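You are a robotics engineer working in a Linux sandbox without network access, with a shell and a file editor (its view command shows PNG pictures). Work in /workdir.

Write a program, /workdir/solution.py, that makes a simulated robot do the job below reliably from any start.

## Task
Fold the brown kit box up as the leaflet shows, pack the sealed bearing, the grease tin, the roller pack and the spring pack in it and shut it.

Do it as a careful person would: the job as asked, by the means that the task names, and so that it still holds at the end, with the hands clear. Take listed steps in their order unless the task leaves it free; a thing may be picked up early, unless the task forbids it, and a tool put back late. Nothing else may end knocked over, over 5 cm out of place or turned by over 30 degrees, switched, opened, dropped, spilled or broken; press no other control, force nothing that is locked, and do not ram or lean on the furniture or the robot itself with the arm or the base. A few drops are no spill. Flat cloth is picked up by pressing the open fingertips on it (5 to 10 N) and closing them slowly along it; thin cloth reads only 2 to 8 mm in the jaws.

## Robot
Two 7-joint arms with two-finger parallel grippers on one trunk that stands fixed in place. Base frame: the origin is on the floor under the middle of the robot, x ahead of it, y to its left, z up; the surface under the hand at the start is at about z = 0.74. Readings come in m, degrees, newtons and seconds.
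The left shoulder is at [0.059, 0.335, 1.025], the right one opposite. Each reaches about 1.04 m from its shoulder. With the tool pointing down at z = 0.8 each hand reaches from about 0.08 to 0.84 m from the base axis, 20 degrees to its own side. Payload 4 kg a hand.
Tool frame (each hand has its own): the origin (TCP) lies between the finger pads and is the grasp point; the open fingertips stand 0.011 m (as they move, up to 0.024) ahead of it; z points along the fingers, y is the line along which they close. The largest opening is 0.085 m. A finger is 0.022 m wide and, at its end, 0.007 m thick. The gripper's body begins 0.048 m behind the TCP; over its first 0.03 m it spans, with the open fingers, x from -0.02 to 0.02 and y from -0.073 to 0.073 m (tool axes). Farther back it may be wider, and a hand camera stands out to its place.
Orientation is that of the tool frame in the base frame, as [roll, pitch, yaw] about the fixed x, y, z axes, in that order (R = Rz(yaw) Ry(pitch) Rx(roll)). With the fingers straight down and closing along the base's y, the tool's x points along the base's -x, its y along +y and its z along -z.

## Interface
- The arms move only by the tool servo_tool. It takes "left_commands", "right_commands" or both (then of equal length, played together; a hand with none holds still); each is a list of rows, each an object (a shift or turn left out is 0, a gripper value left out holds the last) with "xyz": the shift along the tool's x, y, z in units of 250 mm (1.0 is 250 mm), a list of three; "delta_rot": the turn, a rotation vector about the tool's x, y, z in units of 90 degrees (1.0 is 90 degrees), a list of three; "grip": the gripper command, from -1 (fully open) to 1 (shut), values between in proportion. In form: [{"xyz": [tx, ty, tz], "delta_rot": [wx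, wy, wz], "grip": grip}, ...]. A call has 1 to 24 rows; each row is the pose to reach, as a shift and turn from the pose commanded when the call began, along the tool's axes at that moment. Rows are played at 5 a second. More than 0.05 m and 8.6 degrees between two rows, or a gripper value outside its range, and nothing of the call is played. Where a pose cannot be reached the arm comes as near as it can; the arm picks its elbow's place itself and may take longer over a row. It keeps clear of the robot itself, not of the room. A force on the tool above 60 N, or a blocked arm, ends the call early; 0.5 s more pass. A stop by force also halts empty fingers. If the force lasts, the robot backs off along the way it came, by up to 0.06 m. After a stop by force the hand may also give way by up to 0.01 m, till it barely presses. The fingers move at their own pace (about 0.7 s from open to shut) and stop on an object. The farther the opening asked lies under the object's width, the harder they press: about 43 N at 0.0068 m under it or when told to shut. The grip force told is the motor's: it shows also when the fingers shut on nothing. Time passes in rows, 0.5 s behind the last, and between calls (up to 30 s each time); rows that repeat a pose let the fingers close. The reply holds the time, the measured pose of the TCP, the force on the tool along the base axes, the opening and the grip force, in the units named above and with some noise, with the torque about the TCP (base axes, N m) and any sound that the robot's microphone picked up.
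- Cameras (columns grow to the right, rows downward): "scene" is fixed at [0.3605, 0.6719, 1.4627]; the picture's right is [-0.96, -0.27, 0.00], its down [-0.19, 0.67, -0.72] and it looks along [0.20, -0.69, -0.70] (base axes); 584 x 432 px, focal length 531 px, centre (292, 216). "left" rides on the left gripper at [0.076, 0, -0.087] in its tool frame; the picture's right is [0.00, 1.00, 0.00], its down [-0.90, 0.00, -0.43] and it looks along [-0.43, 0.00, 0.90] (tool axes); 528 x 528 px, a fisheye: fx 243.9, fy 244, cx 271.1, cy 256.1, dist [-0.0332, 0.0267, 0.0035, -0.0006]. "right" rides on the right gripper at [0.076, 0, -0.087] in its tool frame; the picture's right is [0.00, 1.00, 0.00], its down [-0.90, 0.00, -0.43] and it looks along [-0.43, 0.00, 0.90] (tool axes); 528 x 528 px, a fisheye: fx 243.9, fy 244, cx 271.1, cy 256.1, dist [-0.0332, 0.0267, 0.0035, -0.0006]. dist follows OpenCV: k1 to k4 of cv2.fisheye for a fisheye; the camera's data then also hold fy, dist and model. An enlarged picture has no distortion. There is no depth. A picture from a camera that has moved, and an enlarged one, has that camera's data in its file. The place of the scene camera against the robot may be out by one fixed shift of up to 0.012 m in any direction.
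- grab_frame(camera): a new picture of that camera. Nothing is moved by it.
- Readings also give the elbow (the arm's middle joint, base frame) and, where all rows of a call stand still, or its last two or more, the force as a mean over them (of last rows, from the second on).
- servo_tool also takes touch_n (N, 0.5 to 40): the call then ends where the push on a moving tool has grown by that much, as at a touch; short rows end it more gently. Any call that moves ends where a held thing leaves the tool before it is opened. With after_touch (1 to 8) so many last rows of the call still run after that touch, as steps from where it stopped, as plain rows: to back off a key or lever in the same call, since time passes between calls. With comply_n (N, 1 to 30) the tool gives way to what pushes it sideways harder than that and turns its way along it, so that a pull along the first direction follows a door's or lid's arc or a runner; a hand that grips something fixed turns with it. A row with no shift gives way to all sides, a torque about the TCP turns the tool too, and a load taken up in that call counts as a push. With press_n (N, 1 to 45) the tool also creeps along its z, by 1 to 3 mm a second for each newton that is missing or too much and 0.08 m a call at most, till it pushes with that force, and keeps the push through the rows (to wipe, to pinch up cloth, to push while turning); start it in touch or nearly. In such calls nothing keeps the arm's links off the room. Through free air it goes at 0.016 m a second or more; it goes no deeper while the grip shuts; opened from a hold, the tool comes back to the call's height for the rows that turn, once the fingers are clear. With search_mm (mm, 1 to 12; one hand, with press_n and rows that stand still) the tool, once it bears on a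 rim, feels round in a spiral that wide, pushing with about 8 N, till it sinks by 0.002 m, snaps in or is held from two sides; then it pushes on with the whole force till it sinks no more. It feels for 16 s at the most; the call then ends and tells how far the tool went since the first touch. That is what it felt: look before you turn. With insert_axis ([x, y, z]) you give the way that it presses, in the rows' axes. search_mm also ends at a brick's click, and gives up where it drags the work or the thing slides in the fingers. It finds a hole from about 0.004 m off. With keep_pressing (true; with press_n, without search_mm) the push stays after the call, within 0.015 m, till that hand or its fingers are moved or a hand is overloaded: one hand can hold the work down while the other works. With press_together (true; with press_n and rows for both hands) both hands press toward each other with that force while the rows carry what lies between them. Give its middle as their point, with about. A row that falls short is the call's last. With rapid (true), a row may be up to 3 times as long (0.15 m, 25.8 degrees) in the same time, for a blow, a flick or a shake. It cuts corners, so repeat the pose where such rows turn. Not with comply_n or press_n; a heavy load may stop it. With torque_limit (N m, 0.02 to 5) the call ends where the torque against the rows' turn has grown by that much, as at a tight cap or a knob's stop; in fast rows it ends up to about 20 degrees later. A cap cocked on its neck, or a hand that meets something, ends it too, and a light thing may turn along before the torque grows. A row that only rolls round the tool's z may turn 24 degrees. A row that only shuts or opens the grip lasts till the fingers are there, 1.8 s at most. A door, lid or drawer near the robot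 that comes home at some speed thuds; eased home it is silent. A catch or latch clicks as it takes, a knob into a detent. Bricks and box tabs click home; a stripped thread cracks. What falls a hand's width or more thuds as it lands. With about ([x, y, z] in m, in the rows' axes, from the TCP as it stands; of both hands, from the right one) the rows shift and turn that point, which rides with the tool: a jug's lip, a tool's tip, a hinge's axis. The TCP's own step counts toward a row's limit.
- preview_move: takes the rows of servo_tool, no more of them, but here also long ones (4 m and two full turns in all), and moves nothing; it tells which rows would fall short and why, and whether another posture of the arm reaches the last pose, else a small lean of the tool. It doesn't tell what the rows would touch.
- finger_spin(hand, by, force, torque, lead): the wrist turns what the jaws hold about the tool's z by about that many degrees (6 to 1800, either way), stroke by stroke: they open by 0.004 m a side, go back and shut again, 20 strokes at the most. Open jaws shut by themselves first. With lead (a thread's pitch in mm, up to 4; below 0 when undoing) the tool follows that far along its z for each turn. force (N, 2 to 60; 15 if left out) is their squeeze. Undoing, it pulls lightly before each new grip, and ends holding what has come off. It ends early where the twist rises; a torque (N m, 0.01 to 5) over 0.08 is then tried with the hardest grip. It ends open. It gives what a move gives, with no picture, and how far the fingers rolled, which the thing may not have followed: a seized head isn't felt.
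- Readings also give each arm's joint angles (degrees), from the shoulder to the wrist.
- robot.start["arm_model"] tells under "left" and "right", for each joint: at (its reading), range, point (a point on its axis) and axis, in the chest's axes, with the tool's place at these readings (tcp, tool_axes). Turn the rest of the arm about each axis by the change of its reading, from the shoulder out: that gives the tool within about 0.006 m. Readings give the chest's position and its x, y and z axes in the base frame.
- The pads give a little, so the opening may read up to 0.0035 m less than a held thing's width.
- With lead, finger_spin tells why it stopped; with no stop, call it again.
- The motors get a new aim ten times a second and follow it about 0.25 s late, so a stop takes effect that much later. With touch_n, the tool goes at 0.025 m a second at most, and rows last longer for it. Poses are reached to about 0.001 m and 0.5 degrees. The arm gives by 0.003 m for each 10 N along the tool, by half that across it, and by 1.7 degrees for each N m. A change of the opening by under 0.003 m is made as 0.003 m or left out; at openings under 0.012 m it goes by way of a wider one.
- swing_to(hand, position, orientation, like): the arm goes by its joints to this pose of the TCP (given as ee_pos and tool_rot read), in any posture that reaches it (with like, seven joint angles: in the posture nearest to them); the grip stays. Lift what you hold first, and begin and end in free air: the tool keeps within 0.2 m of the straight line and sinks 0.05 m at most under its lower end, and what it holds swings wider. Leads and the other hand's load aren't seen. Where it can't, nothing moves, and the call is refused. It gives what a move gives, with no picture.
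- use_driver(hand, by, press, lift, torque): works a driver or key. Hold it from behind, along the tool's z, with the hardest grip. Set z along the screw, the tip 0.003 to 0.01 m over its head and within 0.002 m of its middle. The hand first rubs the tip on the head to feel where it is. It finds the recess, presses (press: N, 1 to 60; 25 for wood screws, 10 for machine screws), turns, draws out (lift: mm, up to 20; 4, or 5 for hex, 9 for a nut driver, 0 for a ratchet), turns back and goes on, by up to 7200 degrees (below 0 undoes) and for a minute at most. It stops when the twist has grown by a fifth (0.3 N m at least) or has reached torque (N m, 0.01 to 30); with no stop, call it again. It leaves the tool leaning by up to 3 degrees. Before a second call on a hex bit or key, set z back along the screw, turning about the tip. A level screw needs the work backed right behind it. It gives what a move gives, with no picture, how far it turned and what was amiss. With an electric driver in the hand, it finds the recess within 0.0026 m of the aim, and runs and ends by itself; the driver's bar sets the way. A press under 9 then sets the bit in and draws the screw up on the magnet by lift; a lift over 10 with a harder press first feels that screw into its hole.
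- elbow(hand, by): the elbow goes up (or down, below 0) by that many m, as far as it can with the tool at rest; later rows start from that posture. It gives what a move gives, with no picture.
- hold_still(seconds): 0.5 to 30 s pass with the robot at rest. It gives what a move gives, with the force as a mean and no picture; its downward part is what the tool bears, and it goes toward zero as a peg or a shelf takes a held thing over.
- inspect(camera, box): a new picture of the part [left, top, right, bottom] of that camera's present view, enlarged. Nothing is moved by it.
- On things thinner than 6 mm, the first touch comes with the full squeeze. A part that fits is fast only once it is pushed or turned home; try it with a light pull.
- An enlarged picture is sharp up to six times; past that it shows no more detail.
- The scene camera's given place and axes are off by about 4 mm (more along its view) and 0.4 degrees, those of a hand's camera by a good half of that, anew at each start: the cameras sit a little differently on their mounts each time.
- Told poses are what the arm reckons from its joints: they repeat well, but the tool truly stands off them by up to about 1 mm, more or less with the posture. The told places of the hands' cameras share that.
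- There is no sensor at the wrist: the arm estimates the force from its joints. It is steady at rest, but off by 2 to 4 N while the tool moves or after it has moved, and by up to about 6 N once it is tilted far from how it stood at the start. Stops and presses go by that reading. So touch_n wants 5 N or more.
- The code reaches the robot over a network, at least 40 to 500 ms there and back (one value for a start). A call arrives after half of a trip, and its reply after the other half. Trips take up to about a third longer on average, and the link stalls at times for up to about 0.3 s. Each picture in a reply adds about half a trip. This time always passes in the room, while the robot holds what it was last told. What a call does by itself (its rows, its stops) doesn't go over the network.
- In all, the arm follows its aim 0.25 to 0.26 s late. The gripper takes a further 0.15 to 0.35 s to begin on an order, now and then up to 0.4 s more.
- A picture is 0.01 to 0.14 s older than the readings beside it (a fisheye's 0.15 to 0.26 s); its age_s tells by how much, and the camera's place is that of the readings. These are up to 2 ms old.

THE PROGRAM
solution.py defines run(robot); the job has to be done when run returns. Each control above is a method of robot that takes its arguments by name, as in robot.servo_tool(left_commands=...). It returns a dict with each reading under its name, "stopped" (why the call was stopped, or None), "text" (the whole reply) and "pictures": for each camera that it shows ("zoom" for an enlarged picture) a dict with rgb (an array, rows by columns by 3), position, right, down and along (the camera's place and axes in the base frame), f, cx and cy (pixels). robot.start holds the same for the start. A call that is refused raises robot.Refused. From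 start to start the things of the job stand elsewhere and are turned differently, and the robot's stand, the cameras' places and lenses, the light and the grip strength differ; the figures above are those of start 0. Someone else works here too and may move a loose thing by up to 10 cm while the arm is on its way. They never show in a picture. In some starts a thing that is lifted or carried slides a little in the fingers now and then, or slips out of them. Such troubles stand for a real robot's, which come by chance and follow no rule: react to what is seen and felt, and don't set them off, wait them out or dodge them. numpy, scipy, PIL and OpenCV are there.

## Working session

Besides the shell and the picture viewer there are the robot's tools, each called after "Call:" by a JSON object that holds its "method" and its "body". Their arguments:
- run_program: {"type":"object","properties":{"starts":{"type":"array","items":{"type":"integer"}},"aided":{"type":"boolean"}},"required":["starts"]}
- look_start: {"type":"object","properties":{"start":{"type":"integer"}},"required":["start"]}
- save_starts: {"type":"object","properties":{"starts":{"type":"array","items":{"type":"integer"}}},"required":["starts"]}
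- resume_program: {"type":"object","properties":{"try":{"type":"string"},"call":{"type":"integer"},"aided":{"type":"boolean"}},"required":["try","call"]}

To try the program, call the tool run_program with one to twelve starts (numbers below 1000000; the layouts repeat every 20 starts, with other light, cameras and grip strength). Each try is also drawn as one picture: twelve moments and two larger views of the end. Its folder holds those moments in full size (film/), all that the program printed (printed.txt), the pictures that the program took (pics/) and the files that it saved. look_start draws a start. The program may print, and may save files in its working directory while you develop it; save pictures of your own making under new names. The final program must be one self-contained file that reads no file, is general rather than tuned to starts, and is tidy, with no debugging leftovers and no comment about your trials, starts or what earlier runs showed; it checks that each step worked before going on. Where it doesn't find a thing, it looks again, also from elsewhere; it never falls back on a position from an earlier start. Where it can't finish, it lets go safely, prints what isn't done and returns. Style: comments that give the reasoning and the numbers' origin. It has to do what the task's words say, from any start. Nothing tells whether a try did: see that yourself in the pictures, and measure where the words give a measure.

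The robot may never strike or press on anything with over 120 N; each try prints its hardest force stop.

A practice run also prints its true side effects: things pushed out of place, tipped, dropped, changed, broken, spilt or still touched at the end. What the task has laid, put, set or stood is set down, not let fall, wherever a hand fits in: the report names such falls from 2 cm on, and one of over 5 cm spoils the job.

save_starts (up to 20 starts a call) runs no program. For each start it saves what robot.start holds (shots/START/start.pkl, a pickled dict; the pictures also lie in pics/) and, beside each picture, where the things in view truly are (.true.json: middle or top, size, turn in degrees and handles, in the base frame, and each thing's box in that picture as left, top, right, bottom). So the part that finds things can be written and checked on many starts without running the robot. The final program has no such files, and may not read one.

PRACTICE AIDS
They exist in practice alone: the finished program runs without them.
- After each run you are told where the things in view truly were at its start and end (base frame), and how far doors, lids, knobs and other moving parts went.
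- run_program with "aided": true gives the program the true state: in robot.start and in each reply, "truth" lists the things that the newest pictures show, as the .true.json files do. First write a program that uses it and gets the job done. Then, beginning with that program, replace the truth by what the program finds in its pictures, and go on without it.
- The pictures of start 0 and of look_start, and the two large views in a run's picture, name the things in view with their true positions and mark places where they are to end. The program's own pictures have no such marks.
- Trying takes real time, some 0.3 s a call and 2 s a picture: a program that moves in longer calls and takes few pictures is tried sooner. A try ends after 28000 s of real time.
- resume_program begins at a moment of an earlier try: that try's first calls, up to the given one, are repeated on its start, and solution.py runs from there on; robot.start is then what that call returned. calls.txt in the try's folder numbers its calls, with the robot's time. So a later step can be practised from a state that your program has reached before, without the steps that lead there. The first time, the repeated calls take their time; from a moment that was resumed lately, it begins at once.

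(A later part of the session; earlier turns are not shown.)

```bash
cd /workdir && ls && wc -l p*.py dev.py
```

```text
__pycache__
close_e1.py
col.py
dev.py
dry.py
dry2.py
e1.py
hm.py
lay.py
lg.sh
lib.py
lid.py
lk.py
mk.sh
mkres.py
mont.py
old
p1_core.py
p2_see.py
p3_bench.py
p4_plan.py
p5_job.py
p6_steps.py
pics
rc.py
rect.py
runs
shots
solution.py
start0
t_cal.py
t_ik.py
t_map.py
t_parts.py
t_plan.py
t_survey.py
t_zoom.py
tab.py
tab2.py
top.py
topv.py
tr.sh
tray.py
true_poses.json
views
  199 p1_core.py
  270 p2_see.py
  180 p3_bench.py
  204 p4_plan.py
  273 p5_job.py
  387 p6_steps.py
   79 dev.py
 1592 total
```

```bash
cd /workdir && cat p1_core.py
```

```text
"""Fold the kit box as its leaflet shows, pack the four parts and shut it.

Lengths are in mm and angles in degrees.  "World" is the base frame with z counted
from the bench top.  The box frame stands on the bench under the middle of the box's
floor: v runs from the lid to the front wall, u across the box, away from the robot.
"""
from collections import namedtuple

import cv2
import numpy as np
from scipy.optimize import least_squares
from scipy.spatial.transform import Rotation

BENCH = np.array([0.0, 0.0, 740.0])     # the bench top in the base frame
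HANDS = ("left", "right")
OPEN, SHUT = 85.0, 0.0                  # openings of the jaws


class Trouble(Exception):
    """A step cannot be finished; the text says what is left undone."""


def sin(a):
    return np.sin(np.radians(a))


def cos(a):
    return np.cos(np.radians(a))


def turn(axis, a):
    """Rotation matrix of a degrees about a unit axis."""
    x, y, z = axis
    k = np.array([[0, -z, y], [z, 0, -x], [-y, x, 0]], float)
    return np.eye(3) + sin(a) * k + (1 - cos(a)) * k @ k


X, Y, Z = np.eye(3)


def wrap(a, period=360.0):
    return (a + period / 2) % period - period / 2


# ------------------------------------------------------------------ moving the hands

Pose = namedtuple("Pose", "p R w")      # TCP, tool axes, opening


def down(azimuth=0.0, lean_u=0.0, lean_v=0.0):
    """Tool axes with the fingers down, the camera toward azimuth (0: +u, 90: +v) and
    the wrist leaning toward +u and +v.  The jaws close across the azimuth."""
    return turn(Y, lean_u) @ turn(X, -lean_v) @ turn(Z, azimuth) @ np.diag([1.0, -1.0, -1.0])


def tip_ahead(w):
    """How far the fingertips stand ahead of the TCP at opening w: they ride on 57 mm
    links, from 11 mm when open to 24 mm when shut."""
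    def link(opening):
        return np.sqrt(57.15 ** 2 - (opening / 2 - 5.3) ** 2)
    return 11 + 0.95 * (link(w) - link(OPEN))


def tip(point, axes, w=SHUT, finger=0):
    """The pose that puts a fingertip at point: the end of the pad on the tool's +y or -y
    side (finger 1 or -1), or the middle between the two (0)."""
    return Pose(np.array(point, float) - axes @ (0, finger * w / 2, tip_ahead(w)), axes, w)


def fingertips(pose):
    return pose.p + pose.R[:, 2] * tip_ahead(pose.w)


def shifted(pose, by):
    return pose._replace(p=pose.p + by)


def turn_between(a, b):
    """The rotation vector from pose a to pose b, in a's axes."""
    return Rotation.from_matrix(a.R.T @ b.R).as_rotvec(degrees=True)


def between(a, b, share):
    return Pose(a.p + (b.p - a.p) * share,
                a.R @ Rotation.from_rotvec(turn_between(a, b) * share, degrees=True).as_matrix(),
                a.w + (b.w - a.w) * share)


class Frame(namedtuple("Frame", "x y yaw")):
    """A frame that lies on the bench; it converts points and poses."""

    @property
    def R(self):
        return turn(Z, self.yaw)

    def world(self, what):
        if isinstance(what, Pose):
            return Pose(self.world(what.p), self.R @ what.R, what.w)
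        return np.asarray(what, float) @ self.R.T + (self.x, self.y, 0)

    def local(self, what):
        if isinstance(what, Pose):
            return Pose(self.local(what.p), self.R.T @ what.R, what.w)
        return (np.asarray(what, float) - (self.x, self.y, 0)) @ self.R

    def toward(self, other, share):
        return Frame(*(np.array(self) + (np.array(other) - self) * share))


WORLD = Frame(0.0, 0.0, 0.0)


def apart(a, b):
    return np.hypot(a.x - b.x, a.y - b.y)


class Arms:
    """Plays paths of absolute poses.  The robot's rows count from the pose last
    commanded, so that pose is kept here as the aim."""

    def __init__(self, robot):
        self.robot = robot
        self.reply = robot.start
        self.aim = {hand: self.measured(hand) for hand in HANDS}
        self.heard = ""

    def measured(self, hand):
        r = self.reply
        return Pose(np.array(r[hand + "_ee_pos"]) * 1000 - BENCH,
                    Rotation.from_euler("xyz", r[hand + "_tool_rot"], degrees=True).as_matrix(),
                    min(r[hand + "_opening"] * 1000, OPEN))

    def force(self, hand):
        return np.array(self.reply[hand + "_contact_force"])

    def lag(self, hand):
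        """How far something keeps the tool from its aim: 2 to 3 N for each mm."""
        return self.measured(hand).p - self.aim[hand].p

    def take_reading_as_aim(self, hand):
        self.aim[hand] = self.measured(hand)._replace(w=self.aim[hand].w)

    def swing(self, hand, pose, like):
        self.reply = self.robot.swing_to(
            hand=hand, position=((pose.p + BENCH) / 1000).tolist(), like=like,
            orientation=Rotation.from_matrix(pose.R).as_euler("xyz", degrees=True).tolist())
        self.aim[hand] = pose._replace(w=self.aim[hand].w)

    def cut(self, paths, step, step_turn):
        """Cuts the paths into rows of at most step mm and step_turn degrees; the hands
        reach their n-th waypoints together."""
        rows = {hand: [self.aim[hand]] for hand in paths}
        for i in range(max(map(len, paths.values()))):
            legs = {hand: (rows[hand][-1], path[min(i, len(path) - 1)]) for hand, path in paths.items()}
            n = max(max(np.linalg.norm(b.p - a.p) / step, np.linalg.norm(turn_between(a, b)) / step_turn, 1)
                    for a, b in legs.values())
            n = int(np.ceil(n - 1e-6))
            for hand, (a, b) in legs.items():
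                rows[hand] += [between(a, b, (k + 1) / n) for k in range(n)]
        return {hand: poses[1:] for hand, poses in rows.items()}

    def commands(self, hand, poses):
        aim = self.aim[hand]
        rows = [{"xyz": (aim.R.T @ (pose.p - aim.p) / 250).tolist(),
                 "delta_rot": (turn_between(aim, pose) / 90).tolist()} for pose in poses]
        if any(abs(pose.w - aim.w) > 1e-6 for pose in poses):
            for row, pose in zip(rows, poses):
                row["grip"] = float(np.clip(1 - 2 * pose.w / OPEN, -1, 1))
        return rows

    def move(self, frame, step=35.0, step_turn=7.0, settle=0, touch=None, carrying=False, **paths):
        """Moves the hands through waypoints given in frame, e.g. left=[a, b], right=[c], and stands
        for settle more rows.  False if a push of touch N ended it, or the load left the jaws."""
        paths = {hand: [frame.world(pose) for pose in path] for hand, path in paths.items()}
        rows = {hand: poses + poses[-1:] * settle for hand, poses in self.cut(paths, step, step_turn).items()}
        while any(rows.values()):
            # 22 rows of 7 degrees keep a call's turn under the half turn that a row can name.
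            part = {hand: poses[:22] for hand, poses in rows.items()}
            orders = {hand + "_commands": self.commands(hand, poses) for hand, poses in part.items()}
            self.reply = self.robot.servo_tool(**orders, **({"touch_n": touch} if touch else {}))
            self.heard += "".join(line for line in self.reply["text"].split("\n") if line.startswith("heard"))
            stopped = self.reply["stopped"]
            if not stopped:
                for hand in part:
                    self.aim[hand], rows[hand] = part[hand][-1], rows[hand][22:]
                continue
            reached = np.argmin(sum(np.array([np.linalg.norm(pose.p - self.measured(hand).p) for pose in poses])
                                    for hand, poses in part.items()))
            for hand in part:
                self.aim[hand] = self.measured(hand)._replace(w=part[hand][reached].w)
            if "left the tool" in stopped and not carrying:
                # Card that slides through the jaws is part of folding it.
                rest = {hand: poses[reached + 1:] or poses[-1:] for hand, poses in rows.items()}
                rows = self.cut(rest, step, step_turn)
            elif touch or "left the tool" in stopped:
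                return False
            else:
                raise Trouble("a move was stopped: " + stopped)
        return True
```

```bash
cd /workdir && cat p4_plan.py p5_job.py
```

```text
# ------------------------------------------------------------------ poses at the box, and room for them

def on_lid(back, lid, along, off=0.0, u=0.0):
    """The point so far along the lid and off its inner face, for these angles of the back
    wall's and the lid's creases."""
    slope = back + lid
    return np.array([u, -86.5 - 49 * cos(back) - along * cos(slope) + off * sin(slope),
                     1.5 + 49 * sin(back) + along * sin(slope) + off * cos(slope)])


def wing_grip(s, back, lid, fold, w, short=0.0):
    """Jaws on the wing of side s, 20 mm from its crease, or so far short of that.  They come
    from the lid's free end along the crease, turned 6 degrees outward to pass the flap, so
    that rolling the wrist folds the wing."""
    along, inward = np.array([0, -cos(60), sin(60)]), np.array([0, sin(60), cos(60)])
    wing = s * cos(fold) * X + sin(fold) * inward
    z, x = -(along * cos(6) + wing * sin(6)), s * (wing * cos(6) - along * sin(6))
    return tip(on_lid(back, lid, 128, u=s * 77) + 20 * wing - short * z, np.column_stack([x, np.cross(z, x), z]), w)


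def wing_pusher(s, u, back, lid, off):
    """A shut finger beside the wing of side s.  It has to cross the wing's edge, nearly upright:
    pushing on the slanting face would only wedge the lid forward.  So the wrists lean forward
    while the lid lies back, and lean apart only as they come close."""
    lean_u, lean_v = np.interp(u, (84, 100), (13, 4)), np.interp(back + lid, (70, 110), (0, -20))
    return tip(on_lid(back, lid, 105, off, s * u), down(0, s * lean_u, lean_v + 20 * (s < 0)))


WRIST = 309.0                           # how far the wrist joint lies behind the TCP, by the arm's model


def hand_balls(pose):
    """Centres and radii of balls that enclose the gripper, its camera and the wrist, as the
    other hand's camera shows them."""
    t, y = tip_ahead(pose.w), pose.w / 2
    balls = [(0, 0, -80, 34), (0, 0, -105, 39), (0, 0, -135, 40), (82, 0, -100, 27), (55, 0, -122, 18),
             (-42, 0, -112, 26)] + [(0, 0, z, 42) for z in range(-165, -290, -40)]
    for s in (1, -1):
        balls += [(x, s * (y + 3.5), t - z, 7) for x in (-5, 5) for z in (7, 24)]
        balls += [(0, s * (y + 11), t - 42, 15), (0, s * (0.75 * y + 24), t - 62, 16),
                  (0, s * (0.35 * y + 44), -72, 18), (56, s * 20, -157, 30)]
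    balls = np.array(balls + [(0, 0, -WRIST, 52)], float)
    return pose.p + balls[:, :3] @ pose.R.T, balls[:, 3]


SHOULDER = {"left": np.array([59.0, 335, 285]), "right": np.array([59.0, -335, 285])}


def overreach(hand, wrist):
    """How far the wrist lies outside the range in which the elbow is neither stretched (735 mm
    from the shoulder, by the arm's model) nor doubled up (245 mm)."""
    distance = np.linalg.norm(wrist - SHOULDER[hand], axis=-1)
    return np.maximum(np.maximum(distance - 715, 280 - distance), 0)


def within_reach(hand, pose):
    """The pose, leaning about its fingertips as little as it takes to bring the wrist into range."""
    point = fingertips(pose)
    outward = (point - SHOULDER[hand]) * (1, 1, 0)
    across = np.cross(Z, outward / np.linalg.norm(outward))
    leans = (tip(point, turn(across, a) @ pose.R, pose.w) for a in sorted(range(-30, 31), key=abs))
    return min(leans, key=lambda lean: overreach(hand, lean.p - WRIST * lean.R[:, 2]))


def intrusion(bench, centres, radii):
    """How far balls reach into tall things.  The leaflet leans back by 20 degrees, and
    nothing on the bench is higher than its 270 mm."""
    height = centres[..., 2]
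    depth = radii + 12 - look_up(bench.clear_of_tall, centres) - height * sin(20)
    return np.maximum(depth * (height - radii < 280), 0).max(-1)


def patch(u, v):
    """Points 16 mm apart or less that cover a rectangle of the bench."""
    return with_z(np.stack(np.meshgrid(*(np.linspace(a, b, int(np.ceil((b - a) / 16)) + 1) for a, b in (u, v))),
                           -1).reshape(-1, 2), 0)


# What a stage of the job needs: the hands' outermost poses, the ground that the card covers,
# the ground that fingers sweep, and the ground where a part could not be picked up.
Needs = namedtuple("Needs", "poses card fingers shadow")
LID_GROUND = np.vstack([patch((-117, 117), (-290, -140)), patch((-70, 70), (-338, -290))])
LID_NEEDS = Needs(
    [("right", tip((0, -365, 14), down(0, 0, -45))), ("right", tip((0, -110, 36), down(0, 0, -30))),
     ("right", tip((60, -113, 26), down(-90), 44)), ("left", tip((15, 83, 22), down(0, 15), 40))]
    + [("right", wing_grip(s, back, 0, 0, 70, short)) for s in SIDE for back, short in ((28, 87), (60, 0))]
    + [("right" if s > 0 else "left", wing_pusher(s, *stop))
       for s in SIDE for stop in ((130, 40, 18, 17), (82, 40, 18, 29), (82, 90, 62, 29))],
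    np.vstack([patch((-85, 85), (-140, 88)), LID_GROUND]),
    patch((-20, 20), (-385, -338)),
    np.vstack([patch((-115, 115), (-140, 125)), patch((-150, 150), (-375, -140))]))
TRAY_NEEDS = Needs(
    [("left", tip((s * 137, 0, 0), down(90, s * 3), OPEN, s)) for s in SIDE]
    + [("left", tip((140, 0, 15), down(90, 3))), ("left", tip((0, 200, 3), down(0, 0, 30), 34, -1)),
       ("right", tip((40, 0, 3), down(0, 10, -35))), ("left", tip((123, 97, 26), down(90), 44, -1)),
       ("right", tip((123, -97, 26), down(-90), 44, 1))],
    np.vstack([patch((-129, 129), (-140, 142)), patch((-78, 78), (142, 191)), LID_GROUND]),
    np.vstack([patch((-165, 165), (-16, 16)), patch((-20, 20), (191, 235))]),
    np.zeros((0, 3)))


def in_the_way(parts, ground):
    return [part for part in parts if np.linalg.norm(ground[:, :2] - part[1:3], axis=1).min() < part.kind.radius + 8]


def ground_needed(now, place, stages):
    """The ground that the box sweeps on its way from now to place, and that the stages need there."""
    return np.vstack([now.toward(place, share).world(stages[0].card) for share in np.linspace(0.125, 1, 8)]
                     + [place.world(np.vstack(needs[2:])) for needs in stages])


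def place_cost(bench, now, place, stages):
    """What speaks against doing the stages with the box at place, in mm of dragging it."""
    flaws = 0.0
    for needs, weight in zip(stages, (1, 0.2)):     # the box can be moved again for a later stage
        for hand, pose in needs.poses:
            centres, radii = hand_balls(pose)
            centres = place.world(centres)
            flaws += weight * (overreach(hand, centres[-1]) + intrusion(bench, centres, radii))
        flaws += weight * max(0, 8 - look_up(bench.clear, place.world(needs.fingers)).min())
    swept = np.vstack([now.toward(place, share).world(stages[0].card) for share in (0.25, 0.5, 0.75, 1)])
    flaws += max(0, min(8, look_up(bench.clear, now.world(stages[0].card)).min()) - look_up(bench.clear, swept).min())
    # The floor has to lie on the bench, and the lid's first half too.
    flaws += max(0, 10 - look_up(bench.inside, place.world(patch((-82, 82), (-135, 110)))).min())
    # The wrists' roll allows 15 degrees of yaw at most.
    flaws += 10 * max(0, abs(place.yaw) - 15)
    way = apart(place, now) + 3 * abs(place.yaw - now.yaw)
    moved = in_the_way(bench.parts, ground_needed(now, place, stages))
    return 40 * flaws + way + 60 * (way > 0) + 3 * abs(place.yaw) + 120 * len(moved)


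def best_place(bench, now, stages):
    """Where the box should lie for the stages: now, if moving it gains nothing."""
    def score(trial):
        return -place_cost(bench, now, Frame(**trial), stages)

    seeds = sorted((dict(x=x, y=y, yaw=0.0) for x in range(400, 581, 30) for y in range(-20, 221, 40)), key=score)
    places = [Frame(**climb(score, seed, dict(x=16, y=16, yaw=6), 3)) for seed in seeds[-2:] + [now._asdict()]]
    return min([now] + places, key=lambda place: place_cost(bench, now, place, stages))


def parking_spot(bench, part, hand, ground):
    """The nearest spot for a part that is off the given ground and leaves room for the jaws."""
    taken = np.zeros(GRID.shape[:2], bool)
    cells = np.rint((ground[:, :2] - CORNER) / CELL).astype(int)
    taken[cells[:, 0].clip(0, taken.shape[0] - 1), cells[:, 1].clip(0, taken.shape[1] - 1)] = True
    others = covered([part_points(other, 0) for other in bench.parts if other is not part])
    room = np.min([distance_from(taken) - part.kind.radius - 16, distance_from(others) - 60, bench.inside - 36,
                   bench.clear - 48, bench.clear_of_tall - 70, -overreach(hand, GRID + 520 * Z)], 0)
    cost = np.linalg.norm(GRID[..., :2] - part[1:3], axis=2) - 40 * room
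    return GRID[np.unravel_index(np.argmin(cost), cost.shape)]


def solid_points(box, parts):
    """Points on the card and on the parts, for a hand to keep clear of."""
    points = [part_points(part, part.kind.height) for part in parts]
    for name, (R, t) in placements(box).items():
        corners = PANELS[name].outline
        points.append((patch(*zip(corners.min(0), corners.max(0))) + CARD / 2 * Z) @ R.T + t)
    points = np.vstack(points)
    return points[points[:, 2] > 8]


def clearance(centres, radii, points):
    return (np.linalg.norm(centres[:, None] - points, axis=2) - radii[:, None]).min(initial=100.0)


GRIP_HEIGHT = 5.0                       # of the fingertips above a part's underside


def best_grip(bench, box, part):
    """The hand, the frame at the part and the tool's axes in it that give the jaws most room."""
    points = solid_points(box, [other for other in bench.parts if apart(other, part) > 25])
    azimuths = range(-180, 180, 15) if part.kind is ROUND else wrap(part.yaw + np.array([0, 180]))
    grips = []
    for hand in HANDS:
        outward = np.degrees(np.arctan2(*(np.array(part[1:3]) - SHOULDER[hand][:2])[::-1]))
        for frame in (Frame(part.x, part.y, float(a)) for a in azimuths):
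            pose = within_reach(hand, frame.world(tip((0, 0, GRIP_HEIGHT), down(), part.kind.width + 16)))
            centres, radii = hand_balls(pose)
            # The wrist's roll ends about where the camera faces the arm's own shoulder.
            flaws = (overreach(hand, centres[-1]) + intrusion(bench, centres, radii)
                     + max(0, abs(frame.yaw - outward) - 135) + max(0, 8 - clearance(centres, radii, points)))
            # A lean that sets one finger lower than the other is worse than one across that.
            lean = abs(pose.R[2, :2]) @ (400, 1600)
            cost = 40 * flaws + lean + 0.2 * abs(frame.yaw) + abs(part.y - SHOULDER[hand][1])
            grips.append((cost, hand, frame, frame.local(pose).R))
    return min(grips, key=lambda grip: grip[0])[1:]


def carrying_height(box, part, axes, start, end):
    """The lowest height of the fingertips at which hand and part pass over the box."""
    points = solid_points(box, [])
    for height in range(40, 250, 15):
        centres, radii = hand_balls(tip((0, 0, height), axes, part.kind.width))
        centres = np.vstack([centres, with_z(rim(part.kind.outline, 12.0)[0], height - GRIP_HEIGHT)])
        radii = np.pad(radii, (0, len(centres) - len(radii)))
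        # The points lie 16 mm apart, so the card between them may be 4 mm nearer.
        if all(clearance(start.toward(end, share).world(centres), radii, points) > 16
               for share in np.linspace(0, 1, 40)):
            break
    return height


# ------------------------------------------------------------------ the job

class Missed(Exception):
    """A hand did not meet what it expected; it backs out, looks and tries again."""


class Worker:
    """Looking, holding and carrying: what the steps of the job have in common."""

    def __init__(self, robot):
        self.robot, self.arms = robot, Arms(robot)
        self.mounts = {hand: np.zeros(6) for hand in HANDS}
        self.box = self.bench = self.place = None
        self.stages = []                # the needs of the stages that are still to come
        self.parts = []                 # where they were last seen or put
        self.loaded = None              # the hand that carries a part

    @property
    def frame(self):
        return Frame(self.box["x"], self.box["y"], self.box["yaw"])

    def move(self, **how):
        return self.arms.move(self.frame, **how)

    def pose(self, hand):
        return self.frame.local(self.arms.aim[hand])

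    def reachable(self, hand, pose):
        return self.frame.local(within_reach(hand, self.frame.world(pose)))

    def jaws(self, hand, w):
        """Sets the jaws, waits for them (up to 1.1 s in all) and returns their reading."""
        self.arms.move(WORLD, **{hand: [self.arms.aim[hand]._replace(w=w)]}, settle=4)
        return self.arms.measured(hand).w

    def lower(self, hand, *path):
        """Goes where there should be room, gently enough to stop if there is none."""
        if not self.move(**{hand: path}, touch=10):
            raise Missed

    def free_height(self):
        """Where fingertips pass over all of the box."""
        return max(110.0, box_height(self.box) + 35)

    def rise(self, height):
        paths = {hand: [within_reach(hand, shifted(aim, (height - fingertips(aim)[2]) * Z))]
                 for hand, aim in self.arms.aim.items() if fingertips(aim)[2] < height - 1}
        if paths:
            self.arms.move(WORLD, **paths)

    # ---- looking

    def pictures(self, hands=HANDS):
        for hand in hands:
            if np.linalg.norm(self.arms.lag(hand)) > 2:     # in free air, so the aim was not reached
                self.arms.take_reading_as_aim(hand)
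        return [Picture(self.robot.grab_frame(camera=hand)["pictures"][hand], self.mounts[hand]) for hand in hands]

    def view_from(self, x, y, z, azimuth=0.0, lean=0.0):
        """Pictures with the two hands at mirrored places over the bench."""
        self.arms.move(WORLD, settle=2, **{hand: [Pose(np.array([x, s * y, z], float), down(s * azimuth, lean), OPEN)]
                                           for hand, s in zip(HANDS, (1, -1))})
        return self.pictures()

    def views(self):
        """Ever more pictures of the whole bench; leaning by 25 degrees, a camera looks straight down."""
        self.rise(self.free_height() if self.box else 200)
        pictures = self.view_from(480, 240, 270)
        for place in ((380, 200, 300, 0, -25), (520, 380, 320, 0, -25), (330, 330, 280, 0, -10), (520, 130, 320, 0, -25)):
            pictures = pictures + self.view_from(*place)
            yield pictures

    def find_box(self):
        """Finds the flat blank, whose known outline then tells how the cameras sit on their mounts."""
        for hand, s in (("right", -1), ("left", 1)):
            # This posture, elbow up and the wrist's roll mid-way, serves the whole job.
            self.arms.swing(hand, Pose(np.array([380.0, s * 200, 300]), down(0, -25), OPEN),
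                            [-s * 15, 10, 0, 115, 0, 35, -s * 15])
        for pictures in self.views():
            box = find_blank(pictures)
            if box:
                pictures = pictures + self.view_from(480, 130, 200, 90) + self.view_from(490, 135, 180) + [
                    Picture(self.robot.start["pictures"][hand], self.mounts[hand]) for hand in HANDS]
                box, support = refine(box, pictures, mounts=list(self.mounts.values()))
                if support > 500 and misfit(box, pictures) < 0.03:
                    self.box = box
                    return
        raise Trouble("the kit box was not found")

    def survey(self):
        """Finds the box, the four parts and all else on the bench anew."""
        for pictures in self.views():
            box = track(self.box, pictures)
            if box:
                self.box, self.bench = box, Bench(pictures, box, self.parts)
                if len(self.bench.parts) == 4:
                    break
        if not box or not self.bench.parts:
            raise Trouble("the box and its parts were not found again")
        self.parts = self.bench.parts

    def look(self, *moved):
        """Takes the hands off and finds the box, and the angles of the creases that were worked."""
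        self.rise(self.free_height())
        # Seen from one place, a panel's edge lies in the same line at two angles; hence the offset.
        height = max(175, box_height(self.box) + 125)
        self.move(left=[tip((-50, 120, height), down(), OPEN)],
                  right=[tip((-130, -150, height), down(0, -15), OPEN)], settle=2)
        box = track(self.box, self.pictures(), moved)
        if not box:
            box = next(filter(None, (track(self.box, pictures, moved) for pictures in self.views())), None)
        if not box:
            raise Trouble("the box is not as expected")
        self.box = box

    def insist(self, undone, step, done, creases=(), tries=4):
        """Repeats a step until what is seen and felt afterwards shows that it is done."""
        for _ in range(tries):
            if self.stages and self.off_place() > 35:
                self.arrange()
            if done():
                return
            try:
                step()
            except Missed:
                self.let_go()
            self.look(*creases)
        if not done():
            raise Trouble(undone)

    # ---- holding

    def press(self, hand, spot, axes, force):
        """Holds the card down with a shut finger, so that the finger feels force (box axes)."""
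        # The finger's end measures 22 by 14 mm; when it leans, a corner touches first.
        height = CARD + 11 * abs(axes[2, 0]) + 7 * abs(axes[2, 1])
        self.move(**{hand: [tip((*spot, 100), axes), tip((*spot, 65), axes)]})
        self.lower(hand, tip((*spot, height + 6), axes))
        self.jaws(hand, SHUT)
        tare = self.arms.force(hand)
        self.move(**{hand: [tip((*spot, height - force[2] / 4), axes)]}, step=5, settle=2)
        # A stretched arm is half as stiff as a bent one, so the push is set by feel.
        for _ in range(8):
            excess = self.frame.R.T @ (self.arms.force(hand) - tare) - force
            if abs(excess).max() < 2.5:
                return
            self.move(**{hand: [shifted(self.pose(hand), np.clip(excess / 1.8, -6, 6))]}, step=5, settle=2)
        if excess[2] < -force[2] / 3:
            raise Missed

    def let_go(self):
        """Sets down what is carried, and opens jaws that hold something."""
        if self.loaded:
            aim = self.arms.aim[self.loaded]
            self.arms.move(WORLD, **{self.loaded: [shifted(aim, (15 - aim.p[2]) * Z)]}, touch=7)
            self.loaded = None
        for hand in HANDS:
            w = self.arms.measured(hand).w
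            if w > self.arms.aim[hand].w + 1.5:
                self.jaws(hand, min(w + 14, OPEN))

    # ---- carrying

    def carry(self, part, target, floor=0.0):
        """Takes a part to the frame target.  False if it was not there or slipped on the way."""
        height = max(150, self.free_height())
        self.rise(height)
        hand, grip, axes = best_grip(self.bench, self.box, part)
        other, s = ("right", -1) if hand == "left" else ("left", 1)
        self.arms.move(WORLD, **{other: [Pose(np.array([430.0, s * 380, 290]), down(), OPEN)]})
        open_w, shut_w = part.kind.width + 16, part.kind.width - 10
        # Leaning jaws have a corner that is lower than their middle.
        low = GRIP_HEIGHT + abs(axes[2, :2]) @ (8, open_w / 2)

        def at(frame, height, w=shut_w):
            return within_reach(hand, frame.world(tip((0, 0, height), axes, w)))

        def go(*path, **how):
            return self.arms.move(WORLD, **{hand: path}, **how)

        def way(start, end, height, w=shut_w):
            # By shares, as the hand may have to turn the long way round.
            return [at(start.toward(end, share), height, w) for share in (0.25, 0.5, 0.75, 1)]

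        def holding():
            return self.arms.measured(hand).w > shut_w + 3

        def set_down(frame, ground):
            """Returns how much too high the part was stopped."""
            go(at(frame, ground + low - 2), touch=7, carrying=True)
            return self.arms.measured(hand).p[2] - at(frame, ground + low).p[2]

        aim = self.arms.aim[hand]
        go(*way(Frame(*aim.p[:2], np.degrees(np.arctan2(aim.R[1, 0], aim.R[0, 0]))), grip, height, open_w), settle=2)
        picture, = self.pictures([hand])
        if picture.at(picture.bench, picture.project(part_points(part, part.kind.height / 2)[None])).mean() > 0.8:
            return False
        for seen in PartFinder([picture], self.box, self.bench.outline).confirm([part]):
            grip = Frame(seen.x, seen.y, grip.yaw + seen.yaw - part.yaw)
        base = CARD * (abs(self.frame.local((part.x, part.y, 0))).max() < 80)
        go(at(grip, height, open_w), at(grip, 60 if base else 45, open_w))
        if not go(at(grip, base + low, open_w), touch=8) or abs(self.jaws(hand, shut_w) - part.kind.width) > 5:
            self.jaws(hand, open_w)
            return False
        self.loaded = hand
        height = carrying_height(self.box, part, axes, grip, target) + low - GRIP_HEIGHT
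        kept = go(at(grip, height), *way(grip, target, height), step=22, carrying=True) and holding()
        if kept and set_down(target, floor) > 14 and holding():
            # It has come down on something as high as a part, so it goes back.
            kept = False
            if go(at(target, height), *way(target, grip, height), step=22, carrying=True):
                set_down(grip, base)
        self.loaded = None
        self.jaws(hand, part.kind.width + 9)
        if kept:
            self.parts = [Part(part.kind, *target) if other is part else other for other in self.parts]
        return kept

    # ---- making room

    def off_place(self):
        """How far the box lies from where it should; a degree moves its ends by 4 mm."""
        now = self.frame
        return apart(now, self.place) + 4 * abs(now.yaw - self.place.yaw)

    def drag(self):
        """Slides the box to its place by its near side."""
        def grip(z, w=50):
            return tip((-81.5, 0, z), down(90), w)

        start = self.frame
        self.move(left=[grip(120), grip(65)], right=[tip((-60, -290, 200), down(), OPEN)])
        self.lower("left", grip(20))
        self.move(left=[grip(20, 8)], step=5, settle=1)
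        if not 1 < self.jaws("left", SHUT) < 7:
            raise Missed
        held = {hand: self.pose(hand) for hand in HANDS}    # the right hand keeps its distance
        self.arms.move(WORLD, step=12, step_turn=3, settle=2, **{
            hand: [start.toward(self.place, share).world(pose) for share in np.linspace(0.1, 1, 10)]
            for hand, pose in held.items()})
        self.box.update(self.place._asdict())
        self.jaws("left", 50)

    def arrange(self):
        """Moves parts out of the way, and then the box to where the hands have room and reach.
        Flat, it offers no hold, so its near side has to be folded where it lies."""
        handle = self.box["near side"] > 55
        for _ in range(10):
            self.survey()
            self.place = best_place(self.bench, self.frame, self.stages)
            ground = ground_needed(self.frame, self.place, self.stages)
            if not handle:
                self.place = self.frame
                ground = np.vstack([ground, self.frame.world(patch((-165, -129), (-16, 16)))])
            blocking = in_the_way(self.bench.parts, ground)
            if blocking:
                part = blocking[0]
                hand, grip, _ = best_grip(self.bench, self.box, part)
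                spot = parking_spot(self.bench, part, hand, np.vstack([ground, *faces(self.box)]))
                self.carry(part, Frame(spot[0], spot[1], grip.yaw))
                continue
            self.look()
            if self.off_place() > 12:
                try:
                    self.drag()
                except Missed:
                    self.let_go()
                self.look()
            if self.off_place() <= 12:
                return
        raise Trouble("no room was found to work on the box")
```

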